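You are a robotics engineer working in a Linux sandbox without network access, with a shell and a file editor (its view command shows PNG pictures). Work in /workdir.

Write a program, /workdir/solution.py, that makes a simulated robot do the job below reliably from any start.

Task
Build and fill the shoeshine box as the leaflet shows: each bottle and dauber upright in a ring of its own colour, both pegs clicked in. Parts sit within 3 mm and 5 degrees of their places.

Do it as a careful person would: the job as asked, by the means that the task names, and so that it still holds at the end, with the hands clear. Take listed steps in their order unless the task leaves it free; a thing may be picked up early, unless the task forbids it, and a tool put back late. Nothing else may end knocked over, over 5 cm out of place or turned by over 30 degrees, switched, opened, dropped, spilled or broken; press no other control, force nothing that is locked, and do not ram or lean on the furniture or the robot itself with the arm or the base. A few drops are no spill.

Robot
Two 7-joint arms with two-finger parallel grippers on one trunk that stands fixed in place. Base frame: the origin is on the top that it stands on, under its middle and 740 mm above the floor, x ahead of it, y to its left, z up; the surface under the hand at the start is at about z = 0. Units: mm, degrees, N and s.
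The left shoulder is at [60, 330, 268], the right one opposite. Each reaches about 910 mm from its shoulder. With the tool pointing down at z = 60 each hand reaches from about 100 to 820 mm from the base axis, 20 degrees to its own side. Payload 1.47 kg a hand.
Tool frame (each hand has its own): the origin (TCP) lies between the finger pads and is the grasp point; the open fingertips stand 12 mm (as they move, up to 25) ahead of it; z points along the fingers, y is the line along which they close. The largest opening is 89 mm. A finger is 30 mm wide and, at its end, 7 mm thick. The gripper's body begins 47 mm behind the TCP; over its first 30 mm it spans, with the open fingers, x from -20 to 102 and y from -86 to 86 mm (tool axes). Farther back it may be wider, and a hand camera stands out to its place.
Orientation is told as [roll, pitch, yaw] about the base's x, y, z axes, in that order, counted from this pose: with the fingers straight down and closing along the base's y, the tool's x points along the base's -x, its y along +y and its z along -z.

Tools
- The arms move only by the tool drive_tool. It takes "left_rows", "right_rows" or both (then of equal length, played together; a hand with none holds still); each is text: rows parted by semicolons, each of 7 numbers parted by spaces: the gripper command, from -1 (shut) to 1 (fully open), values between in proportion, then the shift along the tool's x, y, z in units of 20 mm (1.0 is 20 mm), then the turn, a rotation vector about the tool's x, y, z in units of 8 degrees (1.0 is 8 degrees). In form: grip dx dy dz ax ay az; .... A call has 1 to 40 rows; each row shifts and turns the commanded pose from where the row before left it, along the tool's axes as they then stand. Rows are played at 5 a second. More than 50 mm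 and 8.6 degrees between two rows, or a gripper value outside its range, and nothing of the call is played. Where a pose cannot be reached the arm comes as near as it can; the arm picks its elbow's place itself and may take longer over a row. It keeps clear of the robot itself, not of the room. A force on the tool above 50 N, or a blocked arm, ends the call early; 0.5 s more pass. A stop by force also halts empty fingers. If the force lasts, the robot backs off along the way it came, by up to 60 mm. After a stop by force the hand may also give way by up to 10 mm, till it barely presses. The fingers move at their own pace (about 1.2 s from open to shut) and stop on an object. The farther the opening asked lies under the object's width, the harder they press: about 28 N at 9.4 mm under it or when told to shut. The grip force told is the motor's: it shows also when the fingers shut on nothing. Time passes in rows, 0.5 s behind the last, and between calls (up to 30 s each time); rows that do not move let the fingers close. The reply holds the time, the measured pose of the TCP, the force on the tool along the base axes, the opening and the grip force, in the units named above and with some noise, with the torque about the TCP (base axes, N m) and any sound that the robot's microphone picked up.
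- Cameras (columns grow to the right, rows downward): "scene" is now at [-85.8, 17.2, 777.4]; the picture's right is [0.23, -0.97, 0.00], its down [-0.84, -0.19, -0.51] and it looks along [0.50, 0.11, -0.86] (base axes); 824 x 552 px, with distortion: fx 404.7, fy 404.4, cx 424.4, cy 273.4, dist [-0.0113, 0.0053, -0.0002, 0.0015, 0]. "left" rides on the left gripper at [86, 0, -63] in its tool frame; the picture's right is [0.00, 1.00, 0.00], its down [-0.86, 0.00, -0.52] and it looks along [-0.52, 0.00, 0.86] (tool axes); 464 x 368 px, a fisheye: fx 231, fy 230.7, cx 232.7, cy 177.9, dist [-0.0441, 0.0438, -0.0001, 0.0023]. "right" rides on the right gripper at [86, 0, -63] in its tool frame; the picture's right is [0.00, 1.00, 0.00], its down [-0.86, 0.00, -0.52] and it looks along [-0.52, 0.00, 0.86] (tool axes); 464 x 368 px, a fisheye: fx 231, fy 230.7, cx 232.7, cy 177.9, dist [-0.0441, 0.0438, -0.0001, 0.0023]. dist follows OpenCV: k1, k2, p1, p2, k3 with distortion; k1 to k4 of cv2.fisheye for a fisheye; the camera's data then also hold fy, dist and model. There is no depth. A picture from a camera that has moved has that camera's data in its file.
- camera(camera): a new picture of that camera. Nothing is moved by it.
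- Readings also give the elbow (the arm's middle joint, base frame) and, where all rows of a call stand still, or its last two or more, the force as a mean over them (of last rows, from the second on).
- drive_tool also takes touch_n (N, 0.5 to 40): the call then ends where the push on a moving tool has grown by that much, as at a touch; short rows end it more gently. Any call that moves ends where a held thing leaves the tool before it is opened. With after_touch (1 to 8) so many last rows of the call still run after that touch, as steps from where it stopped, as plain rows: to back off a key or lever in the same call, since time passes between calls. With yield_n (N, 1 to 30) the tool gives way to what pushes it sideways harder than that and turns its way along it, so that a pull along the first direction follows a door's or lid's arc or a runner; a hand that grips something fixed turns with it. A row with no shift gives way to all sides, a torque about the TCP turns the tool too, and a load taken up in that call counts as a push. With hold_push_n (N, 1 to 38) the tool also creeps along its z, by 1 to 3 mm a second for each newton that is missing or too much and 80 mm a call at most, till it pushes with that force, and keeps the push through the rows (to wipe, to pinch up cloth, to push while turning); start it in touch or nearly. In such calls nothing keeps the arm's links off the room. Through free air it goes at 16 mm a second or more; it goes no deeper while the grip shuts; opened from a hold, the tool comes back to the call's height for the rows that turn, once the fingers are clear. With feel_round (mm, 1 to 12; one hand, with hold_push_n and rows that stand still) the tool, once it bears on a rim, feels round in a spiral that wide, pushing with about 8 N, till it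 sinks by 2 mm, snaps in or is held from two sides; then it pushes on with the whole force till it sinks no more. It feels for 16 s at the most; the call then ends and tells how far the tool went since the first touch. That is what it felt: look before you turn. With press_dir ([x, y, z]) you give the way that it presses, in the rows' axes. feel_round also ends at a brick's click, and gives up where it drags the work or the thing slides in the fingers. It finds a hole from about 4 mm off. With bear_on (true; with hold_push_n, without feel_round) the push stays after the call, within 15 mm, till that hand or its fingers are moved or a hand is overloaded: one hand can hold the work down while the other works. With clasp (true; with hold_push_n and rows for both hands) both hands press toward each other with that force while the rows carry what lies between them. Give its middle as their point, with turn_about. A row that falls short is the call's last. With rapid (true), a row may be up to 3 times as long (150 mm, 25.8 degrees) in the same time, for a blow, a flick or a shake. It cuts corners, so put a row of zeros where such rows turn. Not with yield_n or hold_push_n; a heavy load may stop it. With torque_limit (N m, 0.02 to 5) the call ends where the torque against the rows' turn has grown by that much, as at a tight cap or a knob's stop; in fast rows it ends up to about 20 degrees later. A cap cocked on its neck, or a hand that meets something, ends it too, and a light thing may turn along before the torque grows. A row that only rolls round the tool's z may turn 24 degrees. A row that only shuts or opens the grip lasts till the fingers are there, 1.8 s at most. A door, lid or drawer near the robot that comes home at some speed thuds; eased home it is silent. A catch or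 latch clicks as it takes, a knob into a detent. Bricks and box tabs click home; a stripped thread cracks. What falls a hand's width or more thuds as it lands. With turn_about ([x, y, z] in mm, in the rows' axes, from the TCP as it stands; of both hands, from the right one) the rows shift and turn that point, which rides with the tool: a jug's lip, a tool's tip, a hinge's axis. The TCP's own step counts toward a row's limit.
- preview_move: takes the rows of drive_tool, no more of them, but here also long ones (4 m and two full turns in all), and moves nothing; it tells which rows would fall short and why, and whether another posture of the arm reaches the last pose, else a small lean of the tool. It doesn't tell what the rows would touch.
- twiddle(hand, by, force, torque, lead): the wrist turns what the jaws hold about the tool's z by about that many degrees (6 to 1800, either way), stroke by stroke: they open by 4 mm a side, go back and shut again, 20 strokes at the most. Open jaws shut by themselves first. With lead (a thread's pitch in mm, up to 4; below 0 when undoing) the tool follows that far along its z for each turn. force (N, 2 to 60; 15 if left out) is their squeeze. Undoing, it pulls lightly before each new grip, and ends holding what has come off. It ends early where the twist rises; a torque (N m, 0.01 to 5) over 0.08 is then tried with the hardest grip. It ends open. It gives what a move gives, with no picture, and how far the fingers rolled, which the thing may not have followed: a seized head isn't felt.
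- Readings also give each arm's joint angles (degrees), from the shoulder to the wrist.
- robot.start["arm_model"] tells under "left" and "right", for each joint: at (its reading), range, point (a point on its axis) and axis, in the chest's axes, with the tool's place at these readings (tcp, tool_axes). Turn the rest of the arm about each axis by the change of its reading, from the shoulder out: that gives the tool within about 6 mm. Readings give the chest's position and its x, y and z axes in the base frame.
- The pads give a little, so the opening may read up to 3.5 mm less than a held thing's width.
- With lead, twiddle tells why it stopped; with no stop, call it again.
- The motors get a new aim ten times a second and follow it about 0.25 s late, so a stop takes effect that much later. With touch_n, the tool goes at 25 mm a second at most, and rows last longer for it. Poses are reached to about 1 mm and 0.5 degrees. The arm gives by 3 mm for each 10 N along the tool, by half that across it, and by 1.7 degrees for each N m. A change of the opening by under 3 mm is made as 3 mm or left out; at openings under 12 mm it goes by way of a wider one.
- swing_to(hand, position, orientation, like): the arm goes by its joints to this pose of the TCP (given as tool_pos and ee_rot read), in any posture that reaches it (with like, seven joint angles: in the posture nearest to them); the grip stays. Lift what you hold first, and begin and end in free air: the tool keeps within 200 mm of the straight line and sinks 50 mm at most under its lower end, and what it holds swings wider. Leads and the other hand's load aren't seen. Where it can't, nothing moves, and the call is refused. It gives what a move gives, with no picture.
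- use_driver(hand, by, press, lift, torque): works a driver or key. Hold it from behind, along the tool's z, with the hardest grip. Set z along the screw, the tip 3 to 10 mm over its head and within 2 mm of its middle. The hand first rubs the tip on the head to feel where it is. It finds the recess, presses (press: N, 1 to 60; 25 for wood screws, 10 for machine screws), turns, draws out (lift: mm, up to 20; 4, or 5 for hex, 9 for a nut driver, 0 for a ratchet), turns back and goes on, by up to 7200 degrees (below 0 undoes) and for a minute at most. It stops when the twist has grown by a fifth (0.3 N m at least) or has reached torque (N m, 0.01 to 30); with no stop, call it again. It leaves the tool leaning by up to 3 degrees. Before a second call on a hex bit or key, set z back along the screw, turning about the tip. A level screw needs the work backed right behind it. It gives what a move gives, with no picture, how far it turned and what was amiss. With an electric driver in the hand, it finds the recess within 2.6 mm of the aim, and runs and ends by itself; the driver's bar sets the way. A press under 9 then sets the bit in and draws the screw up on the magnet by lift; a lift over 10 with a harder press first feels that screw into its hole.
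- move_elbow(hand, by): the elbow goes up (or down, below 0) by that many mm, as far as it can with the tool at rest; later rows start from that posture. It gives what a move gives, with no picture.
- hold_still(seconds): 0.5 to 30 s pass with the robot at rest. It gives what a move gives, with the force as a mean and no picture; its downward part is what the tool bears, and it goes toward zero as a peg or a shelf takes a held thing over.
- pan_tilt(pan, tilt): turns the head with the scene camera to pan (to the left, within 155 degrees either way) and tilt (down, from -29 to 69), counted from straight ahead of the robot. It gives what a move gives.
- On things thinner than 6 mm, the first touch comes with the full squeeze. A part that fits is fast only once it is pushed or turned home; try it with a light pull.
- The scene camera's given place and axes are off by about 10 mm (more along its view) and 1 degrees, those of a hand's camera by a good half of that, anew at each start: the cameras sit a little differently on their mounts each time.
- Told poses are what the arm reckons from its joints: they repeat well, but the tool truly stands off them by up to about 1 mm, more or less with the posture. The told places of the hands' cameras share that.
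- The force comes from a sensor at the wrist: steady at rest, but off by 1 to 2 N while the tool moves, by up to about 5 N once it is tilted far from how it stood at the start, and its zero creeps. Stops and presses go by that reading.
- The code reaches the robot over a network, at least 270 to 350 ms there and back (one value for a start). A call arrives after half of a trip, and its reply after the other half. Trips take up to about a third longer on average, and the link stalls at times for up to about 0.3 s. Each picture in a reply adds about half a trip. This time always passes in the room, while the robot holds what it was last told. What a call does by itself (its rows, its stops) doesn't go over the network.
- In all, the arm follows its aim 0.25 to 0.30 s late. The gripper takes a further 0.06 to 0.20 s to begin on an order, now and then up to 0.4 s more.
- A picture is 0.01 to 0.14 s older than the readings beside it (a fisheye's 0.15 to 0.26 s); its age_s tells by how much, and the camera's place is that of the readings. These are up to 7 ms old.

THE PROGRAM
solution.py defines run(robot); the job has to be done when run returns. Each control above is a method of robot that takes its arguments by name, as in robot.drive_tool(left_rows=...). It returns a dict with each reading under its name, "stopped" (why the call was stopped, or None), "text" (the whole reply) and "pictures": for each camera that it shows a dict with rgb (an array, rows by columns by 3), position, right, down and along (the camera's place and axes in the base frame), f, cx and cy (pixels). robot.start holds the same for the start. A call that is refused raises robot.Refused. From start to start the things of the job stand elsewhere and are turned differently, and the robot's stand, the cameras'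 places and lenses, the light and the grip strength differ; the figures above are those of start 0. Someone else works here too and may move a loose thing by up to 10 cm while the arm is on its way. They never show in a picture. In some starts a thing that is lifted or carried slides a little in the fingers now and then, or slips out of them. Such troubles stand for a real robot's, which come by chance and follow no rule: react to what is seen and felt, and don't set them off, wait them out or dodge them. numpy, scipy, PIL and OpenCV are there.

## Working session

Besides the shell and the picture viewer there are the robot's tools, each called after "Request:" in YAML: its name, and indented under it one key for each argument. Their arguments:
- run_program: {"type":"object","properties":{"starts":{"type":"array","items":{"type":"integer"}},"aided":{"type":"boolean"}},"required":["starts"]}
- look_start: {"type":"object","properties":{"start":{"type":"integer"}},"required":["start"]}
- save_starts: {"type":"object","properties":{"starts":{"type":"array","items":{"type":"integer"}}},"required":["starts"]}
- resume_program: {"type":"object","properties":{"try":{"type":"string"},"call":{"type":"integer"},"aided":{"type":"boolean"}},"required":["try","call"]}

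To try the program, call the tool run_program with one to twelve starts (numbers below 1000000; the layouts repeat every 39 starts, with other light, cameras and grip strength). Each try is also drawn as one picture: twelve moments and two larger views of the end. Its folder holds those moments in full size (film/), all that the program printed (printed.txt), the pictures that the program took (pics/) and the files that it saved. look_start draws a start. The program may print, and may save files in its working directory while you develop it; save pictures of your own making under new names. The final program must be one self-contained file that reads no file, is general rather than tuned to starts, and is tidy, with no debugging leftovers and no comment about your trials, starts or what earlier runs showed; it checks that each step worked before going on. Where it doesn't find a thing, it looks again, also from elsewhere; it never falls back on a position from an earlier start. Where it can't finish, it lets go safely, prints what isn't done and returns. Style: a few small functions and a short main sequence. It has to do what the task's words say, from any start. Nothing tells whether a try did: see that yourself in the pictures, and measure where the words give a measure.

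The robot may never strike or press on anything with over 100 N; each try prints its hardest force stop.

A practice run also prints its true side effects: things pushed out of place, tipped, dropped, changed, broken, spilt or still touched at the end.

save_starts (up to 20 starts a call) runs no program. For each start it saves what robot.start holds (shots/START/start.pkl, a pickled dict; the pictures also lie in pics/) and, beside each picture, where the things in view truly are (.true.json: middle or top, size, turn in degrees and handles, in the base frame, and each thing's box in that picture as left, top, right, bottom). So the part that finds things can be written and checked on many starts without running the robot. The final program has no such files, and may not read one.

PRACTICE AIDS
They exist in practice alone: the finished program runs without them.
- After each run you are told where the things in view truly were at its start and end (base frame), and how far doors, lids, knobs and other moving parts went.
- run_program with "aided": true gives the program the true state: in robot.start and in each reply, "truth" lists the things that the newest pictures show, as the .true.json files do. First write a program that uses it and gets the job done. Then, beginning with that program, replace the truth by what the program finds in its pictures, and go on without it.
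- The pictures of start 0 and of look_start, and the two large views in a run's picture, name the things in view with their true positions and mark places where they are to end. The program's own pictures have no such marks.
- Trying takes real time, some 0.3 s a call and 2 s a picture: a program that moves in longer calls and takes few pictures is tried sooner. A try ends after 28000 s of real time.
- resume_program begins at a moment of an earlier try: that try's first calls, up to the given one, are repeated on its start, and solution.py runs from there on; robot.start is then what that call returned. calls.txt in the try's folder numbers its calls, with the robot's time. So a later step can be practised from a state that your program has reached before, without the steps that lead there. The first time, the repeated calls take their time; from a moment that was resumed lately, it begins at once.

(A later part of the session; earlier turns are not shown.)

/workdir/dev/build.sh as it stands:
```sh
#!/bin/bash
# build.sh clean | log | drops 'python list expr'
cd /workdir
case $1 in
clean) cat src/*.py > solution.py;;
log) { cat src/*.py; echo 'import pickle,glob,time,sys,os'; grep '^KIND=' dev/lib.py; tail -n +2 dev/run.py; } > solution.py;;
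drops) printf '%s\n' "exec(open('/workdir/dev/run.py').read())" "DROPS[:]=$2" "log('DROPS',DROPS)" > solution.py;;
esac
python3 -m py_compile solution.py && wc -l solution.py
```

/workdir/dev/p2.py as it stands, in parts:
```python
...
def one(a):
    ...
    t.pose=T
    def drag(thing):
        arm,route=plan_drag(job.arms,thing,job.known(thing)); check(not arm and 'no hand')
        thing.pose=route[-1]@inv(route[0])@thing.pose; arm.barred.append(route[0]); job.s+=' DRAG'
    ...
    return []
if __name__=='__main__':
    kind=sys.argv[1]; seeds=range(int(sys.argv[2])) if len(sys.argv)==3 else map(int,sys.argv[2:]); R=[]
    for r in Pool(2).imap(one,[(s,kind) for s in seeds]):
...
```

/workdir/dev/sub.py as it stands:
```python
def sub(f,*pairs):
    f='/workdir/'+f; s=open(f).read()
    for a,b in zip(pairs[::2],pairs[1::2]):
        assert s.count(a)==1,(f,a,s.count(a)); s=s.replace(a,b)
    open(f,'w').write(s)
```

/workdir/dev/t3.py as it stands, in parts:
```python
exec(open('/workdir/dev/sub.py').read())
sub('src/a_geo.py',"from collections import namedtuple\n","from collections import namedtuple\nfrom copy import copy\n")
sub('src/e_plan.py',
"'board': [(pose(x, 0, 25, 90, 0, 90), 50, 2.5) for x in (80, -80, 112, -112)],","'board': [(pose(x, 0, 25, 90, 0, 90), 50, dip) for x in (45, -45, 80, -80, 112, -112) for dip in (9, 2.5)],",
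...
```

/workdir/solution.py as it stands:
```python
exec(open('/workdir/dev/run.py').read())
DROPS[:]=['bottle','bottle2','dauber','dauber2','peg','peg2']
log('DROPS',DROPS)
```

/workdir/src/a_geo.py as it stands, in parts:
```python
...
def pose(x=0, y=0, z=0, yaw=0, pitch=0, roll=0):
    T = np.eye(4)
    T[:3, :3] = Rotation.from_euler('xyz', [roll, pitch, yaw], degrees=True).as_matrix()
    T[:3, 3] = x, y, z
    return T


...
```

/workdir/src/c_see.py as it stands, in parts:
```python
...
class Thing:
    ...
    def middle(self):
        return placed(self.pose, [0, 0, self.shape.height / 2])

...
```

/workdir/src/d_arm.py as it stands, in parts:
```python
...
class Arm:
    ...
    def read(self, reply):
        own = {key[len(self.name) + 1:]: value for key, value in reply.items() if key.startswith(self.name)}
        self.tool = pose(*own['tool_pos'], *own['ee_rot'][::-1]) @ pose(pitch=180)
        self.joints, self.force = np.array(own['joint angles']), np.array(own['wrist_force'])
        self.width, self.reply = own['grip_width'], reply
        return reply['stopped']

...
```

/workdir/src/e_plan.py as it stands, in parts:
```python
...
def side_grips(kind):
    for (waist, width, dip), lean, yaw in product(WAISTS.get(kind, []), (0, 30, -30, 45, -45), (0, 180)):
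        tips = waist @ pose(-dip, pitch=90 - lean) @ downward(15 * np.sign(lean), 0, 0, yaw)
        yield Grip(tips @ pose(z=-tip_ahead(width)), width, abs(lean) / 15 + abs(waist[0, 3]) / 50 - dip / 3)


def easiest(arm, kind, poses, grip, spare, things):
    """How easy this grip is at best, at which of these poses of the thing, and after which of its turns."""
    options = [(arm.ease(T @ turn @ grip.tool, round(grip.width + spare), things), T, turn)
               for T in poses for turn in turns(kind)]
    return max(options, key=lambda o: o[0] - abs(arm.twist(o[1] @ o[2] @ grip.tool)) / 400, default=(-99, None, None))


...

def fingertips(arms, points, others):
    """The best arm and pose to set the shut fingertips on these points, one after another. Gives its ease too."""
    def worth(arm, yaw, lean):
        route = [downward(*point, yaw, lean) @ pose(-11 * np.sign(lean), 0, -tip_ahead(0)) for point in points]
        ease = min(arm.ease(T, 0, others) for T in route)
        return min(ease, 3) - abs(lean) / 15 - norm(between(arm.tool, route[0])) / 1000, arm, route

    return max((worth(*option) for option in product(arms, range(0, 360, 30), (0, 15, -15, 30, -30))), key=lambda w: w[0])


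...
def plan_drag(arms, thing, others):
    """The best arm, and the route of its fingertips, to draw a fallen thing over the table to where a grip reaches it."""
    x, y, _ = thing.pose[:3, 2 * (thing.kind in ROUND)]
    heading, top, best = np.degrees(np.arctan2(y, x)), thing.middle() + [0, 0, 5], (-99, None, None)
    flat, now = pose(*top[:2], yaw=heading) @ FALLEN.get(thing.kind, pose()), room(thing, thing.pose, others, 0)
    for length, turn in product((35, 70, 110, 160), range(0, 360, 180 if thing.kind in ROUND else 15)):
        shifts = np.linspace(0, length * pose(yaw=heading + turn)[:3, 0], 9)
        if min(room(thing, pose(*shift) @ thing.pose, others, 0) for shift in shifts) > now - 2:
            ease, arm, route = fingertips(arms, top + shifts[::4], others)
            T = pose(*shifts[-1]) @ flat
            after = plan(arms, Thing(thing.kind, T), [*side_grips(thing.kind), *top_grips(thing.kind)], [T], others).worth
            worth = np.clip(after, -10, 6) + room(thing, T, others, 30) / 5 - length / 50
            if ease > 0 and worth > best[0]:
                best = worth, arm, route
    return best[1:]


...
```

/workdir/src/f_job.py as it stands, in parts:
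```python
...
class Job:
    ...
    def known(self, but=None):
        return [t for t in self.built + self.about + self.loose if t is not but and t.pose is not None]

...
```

```bash
cd /workdir; python3 - <<'E'
exec(open('dev/sub.py').read())
sub('src/e_plan.py', "product(arms, range(0, 360, 30), (0, 15, -15, 30, -30)))", "product(arms, range(0, 360, 30), leans))",
 "def fingertips(arms, points, others):", "def fingertips(arms, points, others, leans=(0, 15, -15)):",
 "fingertips(arms, top + shifts[::4], others)", "fingertips(arms, top + shifts[::4], others, range(-30, 31, 15))")
E
cat dev/run.py; (OMP_NUM_THREADS=1 python3 dev/p2.py peg 80; OMP_NUM_THREADS=1 python3 dev/p2.py bottle 80) 2>&1
```

```text
exec(open('/workdir/dev/lib.py').read())
import traceback
LOG=open('log.txt','w'); N=[0]; TRUTH={}; TIME={}; SEEN={}; JOB=[None]; T0=time.time()
def log(*a): print(*a,file=LOG,flush=True)
def f1(v): return '['+' '.join('%.1f'%x for x in np.ravel(v))+']'
class Spy:
    def __init__(s,r): s.r=r; s.start=r.start; s.Refused=r.Refused
    def __getattr__(s,k):
        def call(**kw):
            N[0]+=1
            t0=time.time()
            try: r=getattr(s.r,k)(**kw); TIME[k]=TIME.get(k,0)+np.array([1,time.time()-t0])
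            except s.r.Refused as e: log(N[0],k,'REFUSED',e); raise
            if r.get('truth'): TRUTH['t']=r['truth']; changes(r['truth'])
            h='left' if 'left_rows' in kw or kw.get('hand')=='left' else 'right'
            opt={a:b for a,b in kw.items() if not a.endswith('rows') and a!='press_dir'}
            if 'feel_round' in kw: log('  ',N[0],{a:b for a,b in r.items() if not a.startswith(('left','right','chest','head','text','pict','truth'))})
            snd={a:b for a,b in r.items() if a=='heard'}
            if k=='drive_tool' and (opt or r['stopped']) or snd: log('  ',N[0],h[0],opt,f1(r[h+'_tool_pos']),'F',f1(r[h+'_wrist_force']),'M',r[h+'_moment'],'w',r[h+'_grip_width'],snd or '',(r['stopped'] or '')[:160])
            elif r.get('stopped'): log('  ',N[0],k,r['stopped'])
            elif k=='preview_move' and 'every row is in reach' not in r: log('  ',N[0],r['text'][:300])
            return r
        return call
ALL=[]
def changes(ts):
    for t in ts:
        if t['name'] not in KIND or any(o['name']==t['name'] and norm(np.subtract(o['centre'],t['centre']))<15 for o in ALL): continue
        if t['foot_top_z'][0]<9:
            if JOB[0] and len(ALL)>15: log(N[0],'NEWPLACE',t['name'],t['centre'],t['foot_top_z'],t['yaw'],'tools',*[f1(a.tool[:3,3]) for a in JOB[0].arms])
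            ALL.append(t)
def true_err(t):
    c=[o for o in TRUTH.get('t',[]) if KIND.get(o['name'])==t.kind]
    if not c: return ''
    o=min(c,key=lambda o:norm(o['centre']-t.middle())); e=t.middle()-o['centre']
    return ' err%s'%f1(e)+(' tilt%.0f/%.0f'%(np.degrees(np.arccos(np.clip(t.pose[2,2],-1,1))),o['tilt']) if t.kind in ROUND or o['tilt']>3 else ' %.1f'%((yaw_of(t.pose)-o['yaw']+90)%180-90))
QUIET=[0]
_fit=fit
def fit(slacks,pictures,others=(),*a,**k):
    before={t:t.pose for t in slacks}; r=_fit(slacks,pictures,others,*a,**k)
    if len(pictures)<5 and not QUIET[0]:
        log('  ',N[0],'fit%d'%len(pictures),' | '.join('%s %s q%.2f%s'%(t,f1(between(before[t]@t.hinge,t.pose@t.hinge)),q,true_err(t)) for t,q in zip(slacks,r)))
        p=pictures[-1]; old=SEEN.setdefault(N[0],[p.open,{}]); old[1].update({t:(before[t],slacks[t]) for t in slacks if t not in old[1]})
        pickle.dump((p.data,p.mount,old[0],[(t.kind,t.colour,old[1].get(t,[t.pose])[0],t.pose,t.hinge,old[1].get(t,[0,None])[1]) for t in {*old[1],*others}]),open('fit%03d.pkl'%N[0],'wb'))
    return r
_search=search
def search(thing,pictures,known,hunches,*a):
    QUIET[0]=1; t0=time.time(); r=_search(thing,pictures,known,hunches,*a); QUIET[0]=0
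    log(N[0],'search%d'%len(pictures),thing,'q%.2f'%r,f1(thing.middle()),true_err(thing),'%.0fs'%(time.time()-t0))
    pickle.dump(([(p.data,p.mount) for p in pictures],(thing.kind,thing.colour,thing.pose),[(t.kind,t.colour,t.pose) for t in known],hunches,a,TRUTH.get('t')),open('search%03d_%s.pkl'%(N[0],str(thing).replace(' ','')),'wb'))
    return r
def dump(s): pickle.dump(([(t.kind,t.colour,t.pose,t.hinge) for t in s.built],[(t.kind,t.colour,t.pose,t.hinge) for t in s.about],[(t.kind,t.colour,t.pose,t.hinge) for t in s.loose],[{k:v for k,v in vars(a).items() if k in('mount','opening','model','held','pinch')} for a in s.arms],s.loose.index(s.last) if s.last in s.loose else None),open('state%03d.pkl'%N[0],'wb'))
def traced(name):
    f=getattr(Job,name)
    def g(s,*a,**k):
        JOB[0]=s
        def show(x):
            if isinstance(x,Grip):
                T=a[1].pose@x.tool; return '%s twist%.0f lean%.0f w%.0f'%(f1(T[:3,3]),a[0].twist(T),np.degrees(np.arcsin(-T[2,0])),x.width)
            return x.name if isinstance(x,Arm) else '' if isinstance(x,np.ndarray) else x
        log(N[0],name,*[show(x) for x in a if not isinstance(x,list)])
        try: return f(s,*a,**k)
        except Failed as e: log(N[0],name,'FAILED',e); raise
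        finally:
            dump(s)
            if name=='survey': log('mounts',*[f1(between(np.eye(4),a.mount)) for a in s.arms])
    setattr(Job,name,g)
for _n in('survey','take','put','set_down','hand_over','review','drag','press'): traced(_n)
DROPS=[]; RNG=np.random.default_rng()
_put=Job.put
def put(s,arm,thing):
    key=thing.kind+('2' if thing.kind not in DROPS and any(t.kind==thing.kind for t in s.built) else '')
    if key in DROPS:
        DROPS.remove(key); T=pose(z=-RNG.uniform(0,60))@above(arm.tool); arm.move(T)
        G=arm.hub(s.goals(thing)[0]); d=(G-arm.tool)[:2,3]; far=norm(d); d=d/far; F=s.part('frame').pose
        if RNG.random()<.6:
            arm.move(above(T))
            for k in range(20):
                U=pose(*d*RNG.uniform(0,min(far,220)))@arm.tool
                if norm(np.maximum(abs(placed(inv(F),U[:3,3])[:2])-[142,80],0))>90 and arm.ease(U,20,[])>0: arm.move(U); break
        d=d*RNG.uniform(0,14)
        rows='; '.join('%.3f %.4f %.4f %.4f 0 0 0'%((arm.pinch+6)/44.5-1,*(arm.tool[:3,:3].T@[*d,0]/20)) for _ in range(4))
        arm.call(arm.robot.drive_tool,**{arm.name+'_rows':rows}); arm.robot.hold_still(seconds=1); arm.fingers(0); log(N[0],'DROPPED',thing,f1(arm.tool[:3,3]),f1(d)); raise Failed('dropped on purpose')
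    return _put(s,arm,thing)
Job.put=put
_fi=Arm.fingers
def fingers(s,w):
    r=_fi(s,w); log('  ',N[0],'fingers',w,'->',s.width,r or ''); return r
Arm.fingers=fingers
_in=Job.insert
def insert(s,arm,thing,base,seat,turn,legs):
    r=_in(s,arm,thing,base,seat,turn,legs); log(N[0],'insert',r,f1(between(base.pose@seat@turn,arm.tool@arm.held))); return r
Job.insert=insert
_lo=Arm.lower
def lower(s,T,*a):
    r=_lo(s,T,*a); log('  ',N[0],'lower %.1f'%r); return r
Arm.lower=lower
_run=run; REVIEWS=5; ONLY=[]
_build=Job.build
Job.build=lambda s,kind: (not ONLY or kind in ONLY) and _build(s,kind)
def run(robot):
    try: _run(Spy(robot))
    finally: log('END',N[0],'real %.0f'%(time.time()-T0),TIME)
def resumed(robot,name,n):
    b,a,l,arms,*last=pickle.load(open('/workdir/runs/%s/state%03d.pkl'%(name,n),'rb')); spy=Spy(robot); N[0]=n
    spy.start=dict(robot.start,arm_model={'left':arms[0]['model'],'right':arms[1]['model']}); job=Job(spy); JOB[0]=job
    def mk(k,c,T,h): t=Thing(k,T,c); t.hinge=h; return t
    job.built,job.about,job.loose=[[mk(*x) for x in g] for g in(b,a,l)]
    for arm,d in zip(job.arms,arms): vars(arm).update(d); arm.read(spy.start)
    if last and last[0] is not None: job.last=job.loose[last[0]]
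    return job
def truth_of(kind,near):
    return min([o for o in TRUTH['t'] if KIND.get(o['name'])==kind],key=lambda o:norm(np.subtract(o['centre'],near[:3,3])))
def bench(robot,name,n,count,size=(1.5,1.5,.5),seed=0,job=None):
    job=job or resumed(robot,name,n); arm=[a for a in job.arms if a.holds()][0]; thing=job.last; rng=np.random.default_rng(seed); w=Job.watch; res=[]
    def watch(s,arm,thing,base,pictures):
        r=w(s,arm,thing,base,pictures)
        if len(pictures)==2:
            e=rng.choice([-1,1],3)*size*rng.uniform(.5,1,3); F=s.part('frame').pose; F=pose(*arm.tool[:2,3],0,yaw_of(F)); s.shift_box(F@pose(e[0],e[1],yaw=e[2])@inv(F)); log(N[0],'INJECT',f1(e))
        return r
    Job.watch=watch
    for k in range(count):
        n0=N[0]; ok=job.insert(arm,thing,*job.approach(arm,thing)); res.append((bool(ok),n0)); arm.move(pose(z=55)@arm.tool,pace=8)
    Job.watch=w; print(thing,res); return job,arm,thing
FAIL peg 12 [ 655. -227.] 65 box228 col604 mast693 0 0 4s
FAIL peg 16 [ 791. -220.] -45 box515 col739 mast821 0 0 3s
peg 80 ok 78 relay [ 2 60 18] drag [79  1] time 2.5875
FAIL bottle 21 [249. 154.] -133 box45 col258 mast293 0 0 3s
FAIL bottle 22 [  94. -154.] 165 box135 col179 mast181 0 0 3s
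FAIL bottle 40 [235. 283.] 40 box292 col181 mast368 0 0 4s
FAIL bottle 65 [162. 281.] 100 box148 col113 mast324 0 0 5s
bottle 80 ok 76 relay [34 46] drag [76  4] time 2.2125
```

```bash
cd /workdir; cat > /tmp/p3.py <<'E'
s=open('/workdir/dev/p2.py').read().split("if __name__=='__main__':\n    kind")[0]
s=s.replace("    def drag(thing):","    return job,t\n    def drag(thing):")
exec(s)
for seed in 21,22,40,65:
    job,t=one((seed,'bottle')); m=t.middle()
    print(seed,m.round(),[(str(o),(o.middle()-m)[:2].round().tolist()) for o in job.known(t) if norm((o.middle()-m)[:2])<130 or o.kind=='frame'],t.pose[:2,2].round(2))
    for arm in job.arms:
        print('  ',arm.name,[round(easiest(arm,t.kind,[t.pose],g,WIDE,job.known(t))[0]) for g in side_grips(t.kind)])
E
python3 /tmp/p3.py
```

```text
21 [249. 154.  18.] [('frame', [14.0, -188.0]), ('black bottle', [24.0, -98.0]), ('black dauber', [-64.0, 97.0]), ('blue dauber', [22.0, -0.0])] [-0.68 -0.73]
   left [-7, -13, -9, -19, -3, -3, -45, -45, -2, -2, -6, -15, -9, -19, -2, -2, -24, -24, -1, -1]
   right [-9, -18, -12, -36, -8, -99, -47, -48, -99, -99, -9, -20, -12, -35, -6, -99, -24, -24, -99, -99]
22 [  94. -154.   18.] [('frame', [291.0, -61.0]), ('red dauber', [86.0, 36.0]), ('blue dauber', [9.0, -28.0])] [-0.97  0.25]
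   left [-99, -99, -99, -99, -99, -99, -99, -99, -99, -99, -18, -18, -99, -99, -15, -15, -99, -99, -30, -30]
   right [-14, -14, -11, -11, -11, -11, -99, -99, -8, -8, -12, -12, -11, -11, -9, -9, -99, -99, -9, -9]
40 [235. 283.  18.] [('frame', [7.0, -374.0]), ('black dauber', [65.0, -80.0]), ('brown dauber', [39.0, 60.0]), ('red dauber', [17.0, -26.0]), ('blue dauber', [36.0, 114.0])] [0.76 0.65]
   left [-12, -12, -12, -12, -13, -13, -12, -15, -13, -13, -11, -11, -9, -8, -11, -11, -11, -11, -12, -11]
   right [-99, -99, -99, -99, -99, -99, -99, -99, -99, -99, -18, -17, -99, -99, -99, -99, -99, -99, -99, -99]
65 [162. 281.  18.] [('frame', [206.0, -225.0]), ('red dauber', [36.0, -41.0])] [-0.18  0.98]
   left [-99, -99, -99, -99, -19, -21, -99, -99, -17, -16, -7, -2, -99, -99, -14, -14, -99, -99, -12, -14]
   right [-99, -99, -99, -99, -99, -99, -99, -99, -99, -99, -99, -99, -99, -99, -99, -99, -99, -99, -99, -99]
```

```bash
cd /workdir; dev/build.sh drops "['board2','bottle','dauber','dauber2','peg']"; cat solution.py; cat dev/lib.py | head -5
```

```text
3 solution.py
exec(open('/workdir/dev/run.py').read())
DROPS[:]=['board2','bottle','dauber','dauber2','peg']
log('DROPS',DROPS)
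import pickle,glob,time,sys,os
for _f in sorted(glob.glob('/workdir/src/*.py')): exec(compile(open(_f).read(),_f,'exec'))
np.set_printoptions(precision=2,suppress=True,linewidth=170)
def save(name,rgb): cv2.imwrite('/workdir/v/'+name+'.png',np.ascontiguousarray(rgb[...,::-1]))
def grid(ims,n):
```

Request:
run_program:
  starts: [265,266,267,268,269,270,271,272,273,274,275,276]
  aided: true

```text
start 265: the program ran to its end; ended at 1990 s after 923 calls; force stops 0; side effects: none; picture: runs/041_start265/film.png
truly, at the start (base frame, mm): shoeshine frame middle [321.0, 44.0, 75.0], turned -86.0 degrees; side board middle [190.0, -290.0, 31.0], turned -90.0 degrees; side board middle [240.0, -290.0, 31.0], turned -90.0 degrees; cream bottle middle [277.0, 394.0, 44.0], turned -69.0 degrees; cream dauber middle [179.0, 179.0, 43.0], turned 175.0 degrees; cream bottle middle [260.0, 257.0, 44.0], turned -48.0 degrees; cream dauber middle [224.0, 321.0, 43.0], turned -32.0 degrees; cream bottle middle [317.0, 468.0, 44.0], turned 74.0 degrees; cream dauber middle [265.0, 522.0, 43.0], turned -32.0 degrees; cream bottle middle [213.0, 405.0, 44.0], turned -85.0 degrees; cream dauber middle [35.0, 111.0, 43.0], turned -82.0 degrees; hole plate middle [483.0, 394.0, 16.0], turned 71.0 degrees; top bar middle [290.0, -332.0, 19.0], turned -91.0 degrees; footrest middle [419.0, -263.0, 14.0], turned -80.0 degrees; lock peg middle [597.0, -335.0, 21.0], turned 70.0 degrees; lock peg middle [562.0, -393.0, 21.0], turned 41.0 degrees
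truly, at the end (base frame, mm): shoeshine frame middle [322.0, 45.0, 75.0], turned -86.0 degrees; side board middle [389.0, 49.0, 38.0], turned -86.0 degrees; side board middle [254.0, 41.0, 38.0], turned 94.0 degrees; cream bottle middle [301.0, -44.0, 57.0], turned 10.0 degrees; cream dauber middle [362.0, -40.0, 56.0], turned -36.0 degrees; cream bottle middle [298.0, 14.0, 57.0], turned 175.0 degrees; cream dauber middle [129.0, 335.0, 12.0], turned 40.0 degrees; cream bottle middle [294.0, 73.0, 57.0], turned 2.0 degrees; cream dauber middle [356.0, 76.0, 56.0], turned -58.0 degrees; cream bottle middle [289.0, 129.0, 57.0], turned 85.0 degrees; cream dauber middle [351.0, 135.0, 56.0], turned -157.0 degrees; hole plate middle [322.0, 45.0, 54.0], turned 94.0 degrees; top bar middle [290.0, -332.0, 19.0], turned -91.0 degrees; footrest middle [419.0, -263.0, 14.0], turned -80.0 degrees; lock peg middle [597.0, -335.0, 21.0], turned 70.0 degrees; lock peg middle [562.0, -393.0, 21.0], turned 41.0 degrees
board: dropped on purpose
bottle: dropped on purpose
dauber: dropped on purpose
dauber: dropped on purpose
dauber: no hand reaches it
dauber: no hand reaches it
dauber: no hand reaches it
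dauber: no hand reaches it
not done: rest, bar, brown dauber, peg, peg

start 266: the program ran to its end; ended at 1057 s after 501 calls; force stops 0; side effects: none; picture: runs/041_start266/film.png
truly, at the start (base frame, mm): shoeshine frame middle [345.0, -209.0, 75.0], turned -91.0 degrees; side board middle [240.0, -540.0, 31.0], turned -90.0 degrees; side board middle [290.0, -540.0, 31.0], turned -90.0 degrees; cream bottle middle [241.0, -15.0, 44.0], turned 39.0 degrees; cream dauber middle [305.0, 9.0, 43.0], turned 56.0 degrees; cream bottle middle [156.0, -238.0, 44.0], turned -57.0 degrees; cream dauber middle [573.0, 36.0, 43.0], turned 78.0 degrees; cream bottle middle [80.0, 179.0, 44.0], turned 70.0 degrees; cream dauber middle [242.0, 193.0, 43.0], turned 89.0 degrees; cream bottle middle [164.0, 58.0, 44.0], turned 142.0 degrees; cream dauber middle [510.0, -123.0, 43.0], turned -43.0 degrees; hole plate middle [437.0, 85.0, 16.0], turned -89.0 degrees; top bar middle [378.0, -558.0, 19.0], turned -105.0 degrees; footrest middle [574.0, -565.0, 14.0], turned 161.0 degrees; lock peg middle [475.0, -421.0, 21.0], turned 40.0 degrees; lock peg middle [510.0, -686.0, 26.0], turned 156.0 degrees
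truly, at the end (base frame, mm): shoeshine frame middle [345.0, -210.0, 75.0], turned -91.0 degrees; side board middle [278.0, -208.0, 38.0], turned 89.0 degrees; side board middle [332.0, -512.0, 16.0], turned -99.0 degrees; cream bottle middle [241.0, -15.0, 44.0], turned 39.0 degrees; cream dauber middle [305.0, 9.0, 43.0], turned 56.0 degrees; cream bottle middle [156.0, -238.0, 44.0], turned -57.0 degrees; cream dauber middle [573.0, 36.0, 43.0], turned 78.0 degrees; cream bottle middle [80.0, 179.0, 44.0], turned 70.0 degrees; cream dauber middle [242.0, 193.0, 43.0], turned 89.0 degrees; cream bottle middle [164.0, 58.0, 44.0], turned 142.0 degrees; cream dauber middle [510.0, -123.0, 43.0], turned -43.0 degrees; hole plate middle [437.0, 85.0, 16.0], turned -89.0 degrees; top bar middle [380.0, -558.0, 19.0], turned -105.0 degrees; footrest middle [574.0, -565.0, 14.0], turned 161.0 degrees; lock peg middle [475.0, -421.0, 21.0], turned 40.0 degrees; lock peg middle [510.0, -686.0, 26.0], turned 156.0 degrees
board: dropped on purpose
board: the hand does not get down to it
board: the hand does not get down to it
board: the hand does not get down to it
board: the hand does not get down to it
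board: the hand does not get down to it
not done: plate, rest, bar, board, black bottle, brown bottle, red bottle, blue bottle, black dauber, brown dauber, red dauber, blue dauber, peg, peg

start 267: the program ran to its end; ended at 3051 s after 1508 calls; force stops 0; side effects: none; picture: runs/041_start267/film.png
truly, at the start (base frame, mm): shoeshine frame middle [323.0, -35.0, 75.0], turned -90.0 degrees; side board middle [240.0, -340.0, 31.0], turned -90.0 degrees; side board middle [290.0, -340.0, 31.0], turned -90.0 degrees; cream bottle middle [419.0, 494.0, 44.0], turned -74.0 degrees; cream dauber middle [526.0, -15.0, 43.0], turned 66.0 degrees; cream bottle middle [164.0, -132.0, 44.0], turned -79.0 degrees; cream dauber middle [125.0, 232.0, 43.0], turned -139.0 degrees; cream bottle middle [52.0, 210.0, 44.0], turned 113.0 degrees; cream dauber middle [270.0, 157.0, 43.0], turned -86.0 degrees; cream bottle middle [203.0, 489.0, 44.0], turned 146.0 degrees; cream dauber middle [161.0, 152.0, 43.0], turned -123.0 degrees; hole plate middle [458.0, 336.0, 16.0], turned -152.0 degrees; top bar middle [371.0, -356.0, 19.0], turned 82.0 degrees; footrest middle [585.0, -353.0, 14.0], turned 171.0 degrees; lock peg middle [475.0, -100.0, 21.0], turned -65.0 degrees; lock peg middle [625.0, -450.0, 21.0], turned 25.0 degrees
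truly, at the end (base frame, mm): shoeshine frame middle [324.0, -34.0, 75.0], turned -91.0 degrees; side board middle [392.0, -34.0, 38.0], turned 89.0 degrees; side board middle [256.0, -34.0, 38.0], turned 89.0 degrees; cream bottle middle [353.0, 53.0, 57.0], turned 166.0 degrees; cream dauber middle [291.0, 54.0, 56.0], turned -103.0 degrees; cream bottle middle [352.0, -6.0, 57.0], turned -171.0 degrees; cream dauber middle [291.0, -5.0, 56.0], turned 100.0 degrees; cream bottle middle [350.0, -63.0, 57.0], turned -158.0 degrees; cream dauber middle [290.0, -62.0, 56.0], turned -161.0 degrees; cream bottle middle [349.0, -123.0, 57.0], turned 175.0 degrees; cream dauber middle [289.0, -120.0, 56.0], turned 96.0 degrees; hole plate middle [324.0, -34.0, 54.0], turned -91.0 degrees; top bar middle [324.0, -35.0, 146.0], turned 89.0 degrees; footrest middle [323.0, -35.0, 164.0], turned -91.0 degrees; lock peg middle [326.0, 100.0, 143.0], turned -174.0 degrees; lock peg middle [322.0, -168.0, 143.0], turned -94.0 degrees
board: dropped on purpose
bottle: dropped on purpose
dauber: dropped on purpose
dauber: dropped on purpose
dauber: it does not go in
dauber: stopped (left hand): the held thing left the tool; the commanded pose is now the measured one
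peg: dropped on purpose
peg: stopped in row 6 (left hand): the held thing left the tool; the commanded pose is now the measured one
peg: stopped (left hand): the held thing left the tool; the commanded pose is now the measured one
the box is built and filled

start 268: the program ran to its end; ended at 2372 s after 1145 calls; force stops 0; side effects: none; picture: runs/041_start268/film.png
truly, at the start (base frame, mm): shoeshine frame middle [183.0, -118.0, 75.0], turned 79.0 degrees; side board middle [240.0, -440.0, 31.0], turned -90.0 degrees; side board middle [290.0, -440.0, 31.0], turned -90.0 degrees; cream bottle middle [57.0, 182.0, 44.0], turned 81.0 degrees; cream dauber middle [209.0, 173.0, 43.0], turned 20.0 degrees; cream bottle middle [270.0, 98.0, 44.0], turned -10.0 degrees; cream dauber middle [333.0, 143.0, 43.0], turned -19.0 degrees; cream bottle middle [420.0, 303.0, 44.0], turned -34.0 degrees; cream dauber middle [235.0, 364.0, 43.0], turned -172.0 degrees; cream bottle middle [345.0, 248.0, 44.0], turned 19.0 degrees; cream dauber middle [391.0, -52.0, 43.0], turned 156.0 degrees; hole plate middle [562.0, 244.0, 16.0], turned -68.0 degrees; top bar middle [335.0, -406.0, 19.0], turned -90.0 degrees; footrest middle [440.0, -209.0, 14.0], turned -88.0 degrees; lock peg middle [173.0, -441.0, 21.0], turned -102.0 degrees; lock peg middle [467.0, -428.0, 21.0], turned 174.0 degrees
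truly, at the end (base frame, mm): shoeshine frame middle [180.0, -118.0, 75.0], turned 79.0 degrees; side board middle [114.0, -105.0, 38.0], turned 79.0 degrees; side board middle [248.0, -130.0, 38.0], turned 79.0 degrees; cream bottle middle [138.0, -199.0, 57.0], turned -50.0 degrees; cream bottle middle [149.0, -142.0, 57.0], turned -5.0 degrees; cream bottle middle [160.0, -84.0, 57.0], turned -120.0 degrees; cream bottle middle [170.0, -28.0, 57.0], turned -57.0 degrees; cream dauber middle [231.0, -39.0, 56.0], turned 115.0 degrees; hole plate middle [180.0, -117.0, 54.0], turned 79.0 degrees; top bar middle [180.0, -117.0, 146.0], turned 79.0 degrees; footrest middle [182.0, -118.0, 164.0], turned 79.0 degrees; lock peg middle [205.0, 14.0, 143.0], turned 8.0 degrees; lock peg middle [156.0, -249.0, 143.0], turned 39.0 degrees
board: dropped on purpose
bottle: dropped on purpose
dauber: dropped on purpose
dauber: dropped on purpose
dauber: the hand does not get down to it
peg: dropped on purpose
peg: stopped in row 8 (right hand): the arm was blocked (hand on something outside); the commanded pose is now the measured one
peg: it touched down early
the box is built and filled

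start 269: the program ran to its end; ended at 1963 s after 1013 calls; force stops 0; side effects: none; picture: runs/041_start269/film.png
truly, at the start (base frame, mm): shoeshine frame middle [390.0, 15.0, 75.0], turned -175.0 degrees; side board middle [240.0, -240.0, 31.0], turned -90.0 degrees; side board middle [290.0, -240.0, 31.0], turned -90.0 degrees; cream bottle middle [265.0, 420.0, 44.0], turned -166.0 degrees; cream dauber middle [304.0, 167.0, 43.0], turned -48.0 degrees; cream bottle middle [170.0, 367.0, 44.0], turned 111.0 degrees; cream dauber middle [349.0, 546.0, 43.0], turned -3.0 degrees; cream bottle middle [262.0, 254.0, 44.0], turned -73.0 degrees; cream dauber middle [264.0, 316.0, 43.0], turned -173.0 degrees; cream bottle middle [140.0, 45.0, 44.0], turned -115.0 degrees; cream dauber middle [232.0, 166.0, 43.0], turned 14.0 degrees; hole plate middle [428.0, 336.0, 16.0], turned 82.0 degrees; top bar middle [369.0, -284.0, 19.0], turned -93.0 degrees; footrest middle [482.0, -201.0, 14.0], turned -89.0 degrees; lock peg middle [481.0, -458.0, 21.0], turned -25.0 degrees; lock peg middle [623.0, -346.0, 21.0], turned -19.0 degrees
truly, at the end (base frame, mm): shoeshine frame middle [390.0, 16.0, 75.0], turned -175.0 degrees; side board middle [384.0, 84.0, 38.0], turned 5.0 degrees; side board middle [396.0, -51.0, 38.0], turned -175.0 degrees; cream bottle middle [302.0, 35.0, 57.0], turned 169.0 degrees; cream dauber middle [307.0, -26.0, 56.0], turned -28.0 degrees; cream bottle middle [360.0, 40.0, 57.0], turned 58.0 degrees; cream dauber middle [364.0, -20.0, 56.0], turned -132.0 degrees; cream bottle middle [417.0, 46.0, 57.0], turned 13.0 degrees; cream dauber middle [422.0, -17.0, 56.0], turned -137.0 degrees; cream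 bottle middle [474.0, 51.0, 57.0], turned 142.0 degrees; cream dauber middle [480.0, -11.0, 56.0], turned -90.0 degrees; hole plate middle [390.0, 16.0, 54.0], turned 5.0 degrees; top bar middle [390.0, 17.0, 146.0], turned -175.0 degrees; footrest middle [390.0, 15.0, 164.0], turned 5.0 degrees; lock peg middle [256.0, 4.0, 143.0], turned 101.0 degrees; lock peg middle [523.0, 29.0, 143.0], turned 22.0 degrees
board: dropped on purpose
bottle: dropped on purpose
dauber: dropped on purpose
dauber: dropped on purpose
peg: dropped on purpose
peg: stopped in row 5 (right hand): the held thing left the tool; the commanded pose is now the measured one
peg: it is not seen where it was
the box is built and filled

start 270: the program ran to its end; ended at 993 s after 466 calls; force stops 0; side effects: none; picture: runs/041_start270/film.png
truly, at the start (base frame, mm): shoeshine frame middle [294.0, -80.0, 75.0], turned -93.0 degrees; side board middle [190.0, -390.0, 31.0], turned -90.0 degrees; side board middle [240.0, -390.0, 31.0], turned -90.0 degrees; cream bottle middle [429.0, 84.0, 44.0], turned 178.0 degrees; cream dauber middle [85.0, 158.0, 43.0], turned 92.0 degrees; cream bottle middle [20.0, 103.0, 44.0], turned -129.0 degrees; cream dauber middle [236.0, 146.0, 43.0], turned 43.0 degrees; cream bottle middle [253.0, 230.0, 44.0], turned 69.0 degrees; cream dauber middle [165.0, -161.0, 43.0], turned 42.0 degrees; cream bottle middle [455.0, -124.0, 44.0], turned 30.0 degrees; cream dauber middle [112.0, 29.0, 43.0], turned -60.0 degrees; hole plate middle [539.0, 235.0, 16.0], turned -175.0 degrees; top bar middle [292.0, -442.0, 19.0], turned -92.0 degrees; footrest middle [436.0, -298.0, 14.0], turned 91.0 degrees; lock peg middle [475.0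, -561.0, 21.0], turned 1.0 degrees; leaflet middle [604.0, -156.0, 133.0], turned -87.0 degrees
truly, at the end (base frame, mm): shoeshine frame middle [294.0, -80.0, 75.0], turned -93.0 degrees; side board middle [256.0, -273.0, 4.0], turned -2.0 degrees; side board middle [362.0, -84.0, 38.0], turned -93.0 degrees; cream bottle middle [429.0, 84.0, 44.0], turned 178.0 degrees; cream dauber middle [85.0, 158.0, 43.0], turned 92.0 degrees; cream bottle middle [20.0, 103.0, 44.0], turned -129.0 degrees; cream dauber middle [236.0, 146.0, 43.0], turned 43.0 degrees; cream bottle middle [253.0, 230.0, 44.0], turned 69.0 degrees; cream dauber middle [165.0, -161.0, 43.0], turned 42.0 degrees; cream bottle middle [455.0, -124.0, 44.0], turned 30.0 degrees; cream dauber middle [112.0, 29.0, 43.0], turned -60.0 degrees; hole plate middle [539.0, 235.0, 16.0], turned -175.0 degrees; top bar middle [292.0, -442.0, 19.0], turned -92.0 degrees; footrest middle [436.0, -298.0, 14.0], turned 91.0 degrees; lock peg middle [475.0, -561.0, 21.0], turned 1.0 degrees
board: dropped on purpose
board: it had to be drawn clear first
board: it had to be drawn clear first
board: it had to be drawn clear first
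board: it had to be drawn clear first
board: it had to be drawn clear first
not done: plate, rest, bar, board, black bottle, brown bottle, red bottle, blue bottle, black dauber, brown dauber, red dauber, blue dauber, peg, peg

start 271: the program ran to its end; ended at 2240 s after 1109 calls; force stops 0; side effects: none; picture: runs/041_start271/film.png
truly, at the start (base frame, mm): shoeshine frame middle [302.0, 190.0, 75.0], turned -89.0 degrees; side board middle [240.0, -140.0, 31.0], turned -90.0 degrees; side board middle [290.0, -140.0, 31.0], turned -90.0 degrees; cream bottle middle [106.0, 646.0, 44.0], turned 42.0 degrees; cream dauber middle [165.0, 209.0, 43.0], turned 2.0 degrees; cream bottle middle [463.0, 249.0, 44.0], turned -107.0 degrees; cream dauber middle [149.0, 511.0, 43.0], turned 18.0 degrees; cream bottle middle [238.0, 580.0, 44.0], turned 155.0 degrees; cream dauber middle [224.0, 393.0, 43.0], turned 66.0 degrees; cream bottle middle [432.0, 311.0, 44.0], turned -58.0 degrees; cream dauber middle [300.0, 701.0, 43.0], turned 166.0 degrees; hole plate middle [412.0, 506.0, 16.0], turned -105.0 degrees; top bar middle [357.0, -195.0, 19.0], turned -81.0 degrees; footrest middle [605.0, -102.0, 14.0], turned -173.0 degrees; lock peg middle [401.0, -378.0, 21.0], turned -136.0 degrees; lock peg middle [447.0, 47.0, 21.0], turned -69.0 degrees
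truly, at the end (base frame, mm): shoeshine frame middle [299.0, 194.0, 75.0], turned -89.0 degrees; side board middle [367.0, 195.0, 38.0], turned -89.0 degrees; side board middle [232.0, 193.0, 38.0], turned -89.0 degrees; cream bottle middle [326.0, 281.0, 57.0], turned -122.0 degrees; cream dauber middle [263.0, 281.0, 56.0], turned 33.0 degrees; cream bottle middle [326.0, 223.0, 57.0], turned -91.0 degrees; cream dauber middle [264.0, 223.0, 56.0], turned -57.0 degrees; cream bottle middle [328.0, 165.0, 57.0], turned 162.0 degrees; cream dauber middle [265.0, 163.0, 56.0], turned 27.0 degrees; cream bottle middle [329.0, 106.0, 57.0], turned 33.0 degrees; cream dauber middle [266.0, 107.0, 56.0], turned 15.0 degrees; hole plate middle [300.0, 193.0, 54.0], turned -89.0 degrees; top bar middle [300.0, 194.0, 146.0], turned -89.0 degrees; footrest middle [299.0, 195.0, 164.0], turned -88.0 degrees; lock peg middle [302.0, 60.0, 143.0], turned -116.0 degrees; lock peg middle [297.0, 328.0, 143.0], turned -28.0 degrees
board: dropped on purpose
bottle: dropped on purpose
dauber: dropped on purpose
dauber: dropped on purpose
dauber: it does not go in
peg: dropped on purpose
rest: the hand does not get down to it
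the box is built and filled

start 272: the program ran to its end; ended at 2222 s after 1091 calls; force stops 0; side effects: none; picture: runs/041_start272/film.png
truly, at the start (base frame, mm): shoeshine frame middle [246.0, -79.0, 75.0], turned -25.0 degrees; side board middle [240.0, -440.0, 31.0], turned -90.0 degrees; side board middle [290.0, -440.0, 31.0], turned -90.0 degrees; cream bottle middle [369.0, 399.0, 44.0], turned -91.0 degrees; cream dauber middle [502.0, -20.0, 43.0], turned 91.0 degrees; cream bottle middle [466.0, -85.0, 44.0], turned 131.0 degrees; cream dauber middle [290.0, 336.0, 43.0], turned 133.0 degrees; cream bottle middle [178.0, 112.0, 44.0], turned 75.0 degrees; cream dauber middle [206.0, 197.0, 43.0], turned -178.0 degrees; cream bottle middle [132.0, 240.0, 44.0], turned 112.0 degrees; cream dauber middle [364.0, 114.0, 43.0], turned 99.0 degrees; hole plate middle [459.0, 224.0, 16.0], turned 176.0 degrees; top bar middle [365.0, -381.0, 19.0], turned -91.0 degrees; footrest middle [474.0, -373.0, 14.0], turned -96.0 degrees; lock peg middle [563.0, -508.0, 21.0], turned 128.0 degrees; lock peg middle [423.0, -638.0, 21.0], turned 107.0 degrees
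truly, at the end (base frame, mm): shoeshine frame middle [247.0, -79.0, 75.0], turned -25.0 degrees; side board middle [276.0, -17.0, 38.0], turned -25.0 degrees; side board middle [217.0, -140.0, 38.0], turned -25.0 degrees; cream bottle middle [313.0, -142.0, 57.0], turned 64.0 degrees; cream dauber middle [340.0, -85.0, 56.0], turned -159.0 degrees; cream bottle middle [260.0, -116.0, 57.0], turned 95.0 degrees; cream bottle middle [209.0, -90.0, 57.0], turned 128.0 degrees; cream bottle middle [156.0, -67.0, 57.0], turned 161.0 degrees; cream dauber middle [181.0, -11.0, 56.0], turned 140.0 degrees; hole plate middle [246.0, -79.0, 54.0], turned 155.0 degrees; top bar middle [247.0, -79.0, 146.0], turned -25.0 degrees; footrest middle [248.0, -78.0, 164.0], turned 155.0 degrees; lock peg middle [125.0, -22.0, 143.0], turned -65.0 degrees; lock peg middle [368.0, -136.0, 143.0], turned 155.0 degrees
board: dropped on purpose
bottle: dropped on purpose
bottle: stopped in row 5 (left hand): the held thing left the tool; the commanded pose is now the measured one
bottle: the hand does not get down to it
dauber: dropped on purpose
dauber: dropped on purpose
peg: dropped on purpose
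the box is built and filled

start 273: the program ran to its end; ended at 2456 s after 1187 calls; force stops 0; side effects: none; picture: runs/041_start273/film.png
truly, at the start (base frame, mm): shoeshine frame middle [387.0, 82.0, 75.0], turned -164.0 degrees; side board middle [240.0, -240.0, 31.0], turned -90.0 degrees; side board middle [290.0, -240.0, 31.0], turned -90.0 degrees; cream bottle middle [145.0, 219.0, 44.0], turned -123.0 degrees; cream dauber middle [81.0, 419.0, 43.0], turned -116.0 degrees; cream bottle middle [262.0, 592.0, 44.0], turned -174.0 degrees; cream dauber middle [210.0, 396.0, 43.0], turned -168.0 degrees; cream bottle middle [261.0, 484.0, 44.0], turned -58.0 degrees; cream dauber middle [319.0, 260.0, 43.0], turned 26.0 degrees; cream bottle middle [233.0, 239.0, 44.0], turned 123.0 degrees; cream dauber middle [143.0, 45.0, 43.0], turned 85.0 degrees; hole plate middle [469.0, 362.0, 16.0], turned -93.0 degrees; top bar middle [344.0, -236.0, 19.0], turned -94.0 degrees; footrest middle [463.0, -163.0, 14.0], turned -80.0 degrees; lock peg middle [692.0, -164.0, 21.0], turned 108.0 degrees; lock peg middle [606.0, -193.0, 21.0], turned 79.0 degrees
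truly, at the end (base frame, mm): shoeshine frame middle [387.0, 81.0, 75.0], turned -163.0 degrees; side board middle [367.0, 146.0, 38.0], turned 17.0 degrees; side board middle [407.0, 17.0, 38.0], turned -163.0 degrees; cream bottle middle [478.0, 81.0, 57.0], turned 134.0 degrees; cream dauber middle [460.0, 140.0, 56.0], turned -67.0 degrees; cream bottle middle [422.0, 64.0, 57.0], turned 98.0 degrees; cream dauber middle [405.0, 123.0, 56.0], turned 61.0 degrees; cream bottle middle [367.0, 48.0, 57.0], turned 41.0 degrees; cream dauber middle [349.0, 107.0, 56.0], turned -17.0 degrees; cream bottle middle [312.0, 31.0, 57.0], turned 170.0 degrees; cream dauber middle [294.0, 88.0, 56.0], turned 137.0 degrees; hole plate middle [387.0, 81.0, 54.0], turned -163.0 degrees; top bar middle [387.0, 81.0, 146.0], turned -163.0 degrees; footrest middle [386.0, 83.0, 164.0], turned -163.0 degrees; lock peg middle [258.0, 43.0, 143.0], turned -61.0 degrees; lock peg middle [515.0, 120.0, 143.0], turned -129.0 degrees
board: dropped on purpose
plate: the fingers missed it
plate: stopped in row 5 (left hand): the held thing left the tool; the commanded pose is now the measured one
bottle: dropped on purpose
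dauber: dropped on purpose
dauber: dropped on purpose
peg: dropped on purpose
peg: stopped in row 5 (left hand): the held thing left the tool; the commanded pose is now the measured one
the box is built and filled

start 274: the program ran to its end; ended at 1038 s after 465 calls; force stops 0; side effects: none; picture: runs/041_start274/film.png
truly, at the start (base frame, mm): shoeshine frame middle [242.0, -91.0, 75.0], turned -4.0 degrees; side board middle [240.0, -340.0, 31.0], turned -90.0 degrees; side board middle [290.0, -340.0, 31.0], turned -90.0 degrees; cream bottle middle [291.0, 69.0, 44.0], turned 5.0 degrees; cream dauber middle [300.0, 203.0, 43.0], turned -70.0 degrees; cream bottle middle [227.0, 41.0, 44.0], turned 21.0 degrees; cream dauber middle [274.0, 343.0, 43.0], turned 80.0 degrees; cream bottle middle [442.0, 74.0, 44.0], turned -15.0 degrees; cream dauber middle [252.0, 257.0, 43.0], turned -79.0 degrees; cream bottle middle [196.0, 376.0, 44.0], turned 68.0 degrees; cream dauber middle [271.0, 397.0, 43.0], turned 108.0 degrees; hole plate middle [435.0, 280.0, 16.0], turned -90.0 degrees; top bar middle [352.0, -375.0, 19.0], turned -95.0 degrees; footrest middle [526.0, -331.0, 14.0], turned 159.0 degrees; lock peg middle [68.0, -215.0, 21.0], turned -164.0 degrees; lock peg middle [447.0, -188.0, 21.0], turned -97.0 degrees
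truly, at the end (base frame, mm): shoeshine frame middle [242.0, -91.0, 75.0], turned -4.0 degrees; side board middle [206.0, -332.0, 14.0], turned -90.0 degrees; side board middle [236.0, -158.0, 38.0], turned -4.0 degrees; cream bottle middle [291.0, 69.0, 44.0], turned 5.0 degrees; cream dauber middle [300.0, 203.0, 43.0], turned -70.0 degrees; cream bottle middle [227.0, 41.0, 44.0], turned 21.0 degrees; cream dauber middle [274.0, 343.0, 43.0], turned 80.0 degrees; cream bottle middle [442.0, 74.0, 44.0], turned -15.0 degrees; cream dauber middle [252.0, 257.0, 43.0], turned -79.0 degrees; cream bottle middle [196.0, 376.0, 44.0], turned 68.0 degrees; cream dauber middle [271.0, 397.0, 43.0], turned 108.0 degrees; hole plate middle [435.0, 280.0, 16.0], turned -90.0 degrees; top bar middle [352.0, -375.0, 19.0], turned -95.0 degrees; footrest middle [526.0, -331.0, 14.0], turned 159.0 degrees; lock peg middle [68.0, -215.0, 21.0], turned -164.0 degrees; lock peg middle [447.0, -188.0, 21.0], turned -97.0 degrees
board: dropped on purpose
board: it had to be drawn clear first
board: it had to be drawn clear first
board: it had to be drawn clear first
board: it had to be drawn clear first
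board: it had to be drawn clear first
not done: plate, rest, bar, board, black bottle, brown bottle, red bottle, blue bottle, black dauber, brown dauber, red dauber, blue dauber, peg, peg

start 275: the program ran to its end; ended at 2984 s after 1445 calls; force stops 0; side effects: none; picture: runs/041_start275/film.png
truly, at the start (base frame, mm): shoeshine frame middle [222.0, 41.0, 75.0], turned 6.0 degrees; side board middle [240.0, -340.0, 31.0], turned -90.0 degrees; side board middle [290.0, -340.0, 31.0], turned -90.0 degrees; cream bottle middle [262.0, 345.0, 44.0], turned -8.0 degrees; cream dauber middle [327.0, 400.0, 43.0], turned 104.0 degrees; cream bottle middle [262.0, 412.0, 44.0], turned -159.0 degrees; cream dauber middle [420.0, 168.0, 43.0], turned 95.0 degrees; cream bottle middle [354.0, 200.0, 44.0], turned -97.0 degrees; cream dauber middle [139.0, 413.0, 43.0], turned 142.0 degrees; cream bottle middle [197.0, 362.0, 44.0], turned -108.0 degrees; cream dauber middle [127.0, 185.0, 43.0], turned -20.0 degrees; hole plate middle [535.0, 308.0, 16.0], turned 26.0 degrees; top bar middle [375.0, -368.0, 19.0], turned -88.0 degrees; footrest middle [460.0, -260.0, 14.0], turned -92.0 degrees; lock peg middle [543.0, -493.0, 21.0], turned -32.0 degrees; lock peg middle [485.0, -539.0, 21.0], turned 35.0 degrees
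truly, at the end (base frame, mm): shoeshine frame middle [222.0, 40.0, 75.0], turned 6.0 degrees; side board middle [215.0, 108.0, 38.0], turned 6.0 degrees; side board middle [228.0, -27.0, 38.0], turned 6.0 degrees; cream bottle middle [309.0, 22.0, 57.0], turned 177.0 degrees; cream dauber middle [305.0, 84.0, 56.0], turned -61.0 degrees; cream bottle middle [252.0, 16.0, 57.0], turned -156.0 degrees; cream dauber middle [247.0, 78.0, 56.0], turned 26.0 degrees; cream bottle middle [195.0, 9.0, 57.0], turned -151.0 degrees; cream dauber middle [189.0, 72.0, 56.0], turned 43.0 degrees; cream bottle middle [137.0, 4.0, 57.0], turned -132.0 degrees; cream dauber middle [131.0, 68.0, 56.0], turned 176.0 degrees; hole plate middle [222.0, 40.0, 54.0], turned -174.0 degrees; top bar middle [222.0, 41.0, 146.0], turned 6.0 degrees; footrest middle [461.0, -259.0, 14.0], turned -91.0 degrees; lock peg middle [355.0, 54.0, 143.0], turned 36.0 degrees; lock peg middle [459.0, -277.0, 17.0], turned 10.0 degrees
board: dropped on purpose
plate: the fingers missed it
bottle: dropped on purpose
bottle: stopped in row 5 (left hand): the held thing left the tool; the commanded pose is now the measured one
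dauber: dropped on purpose
dauber: dropped on purpose
peg: dropped on purpose
peg: it is not found
peg: it is not found
peg: it is not found
peg: it is not found
peg: it is not found
not done: rest, peg

start 276: the program ran to its end; ended at 1951 s after 988 calls; force stops 0; side effects: none; picture: runs/041_start276/film.png
truly, at the start (base frame, mm): shoeshine frame middle [285.0, -131.0, 75.0], turned -172.0 degrees; side board middle [240.0, -440.0, 31.0], turned -90.0 degrees; side board middle [290.0, -440.0, 31.0], turned -90.0 degrees; cream bottle middle [308.0, 84.0, 44.0], turned -73.0 degrees; cream dauber middle [503.0, -65.0, 43.0], turned 151.0 degrees; cream bottle middle [410.0, -307.0, 44.0], turned 15.0 degrees; cream dauber middle [412.0, 112.0, 43.0], turned 80.0 degrees; cream bottle middle [333.0, 303.0, 44.0], turned -13.0 degrees; cream dauber middle [330.0, 20.0, 43.0], turned 142.0 degrees; cream bottle middle [101.0, 121.0, 44.0], turned 26.0 degrees; cream dauber middle [66.0, -48.0, 43.0], turned -10.0 degrees; hole plate middle [469.0, 315.0, 16.0], turned 103.0 degrees; top bar middle [462.0, -702.0, 19.0], turned -8.0 degrees; footrest middle [543.0, -455.0, 14.0], turned 163.0 degrees; lock peg middle [258.0, -261.0, 21.0], turned -60.0 degrees; lock peg middle [600.0, -599.0, 21.0], turned -177.0 degrees
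truly, at the end (base frame, mm): shoeshine frame middle [284.0, -130.0, 75.0], turned -173.0 degrees; side board middle [275.0, -62.0, 38.0], turned 7.0 degrees; side board middle [292.0, -197.0, 38.0], turned 7.0 degrees; cream bottle middle [195.0, -114.0, 57.0], turned -127.0 degrees; cream dauber middle [201.0, -176.0, 56.0], turned 128.0 degrees; cream bottle middle [252.0, -107.0, 57.0], turned 111.0 degrees; cream dauber middle [260.0, -169.0, 56.0], turned -89.0 degrees; cream bottle middle [311.0, -100.0, 57.0], turned -111.0 degrees; cream dauber middle [318.0, -161.0, 56.0], turned -180.0 degrees; cream bottle middle [368.0, -93.0, 57.0], turned -88.0 degrees; cream dauber middle [375.0, -154.0, 56.0], turned -111.0 degrees; hole plate middle [284.0, -130.0, 54.0], turned 7.0 degrees; top bar middle [285.0, -130.0, 146.0], turned 7.0 degrees; footrest middle [284.0, -131.0, 164.0], turned 7.0 degrees; lock peg middle [417.0, -113.0, 143.0], turned -138.0 degrees; lock peg middle [151.0, -146.0, 143.0], turned -80.0 degrees
board: dropped on purpose
bottle: dropped on purpose
bottle: stopped in row 5 (left hand): the held thing left the tool; the commanded pose is now the measured one
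dauber: dropped on purpose
dauber: dropped on purpose
peg: dropped on purpose
the box is built and filled
```

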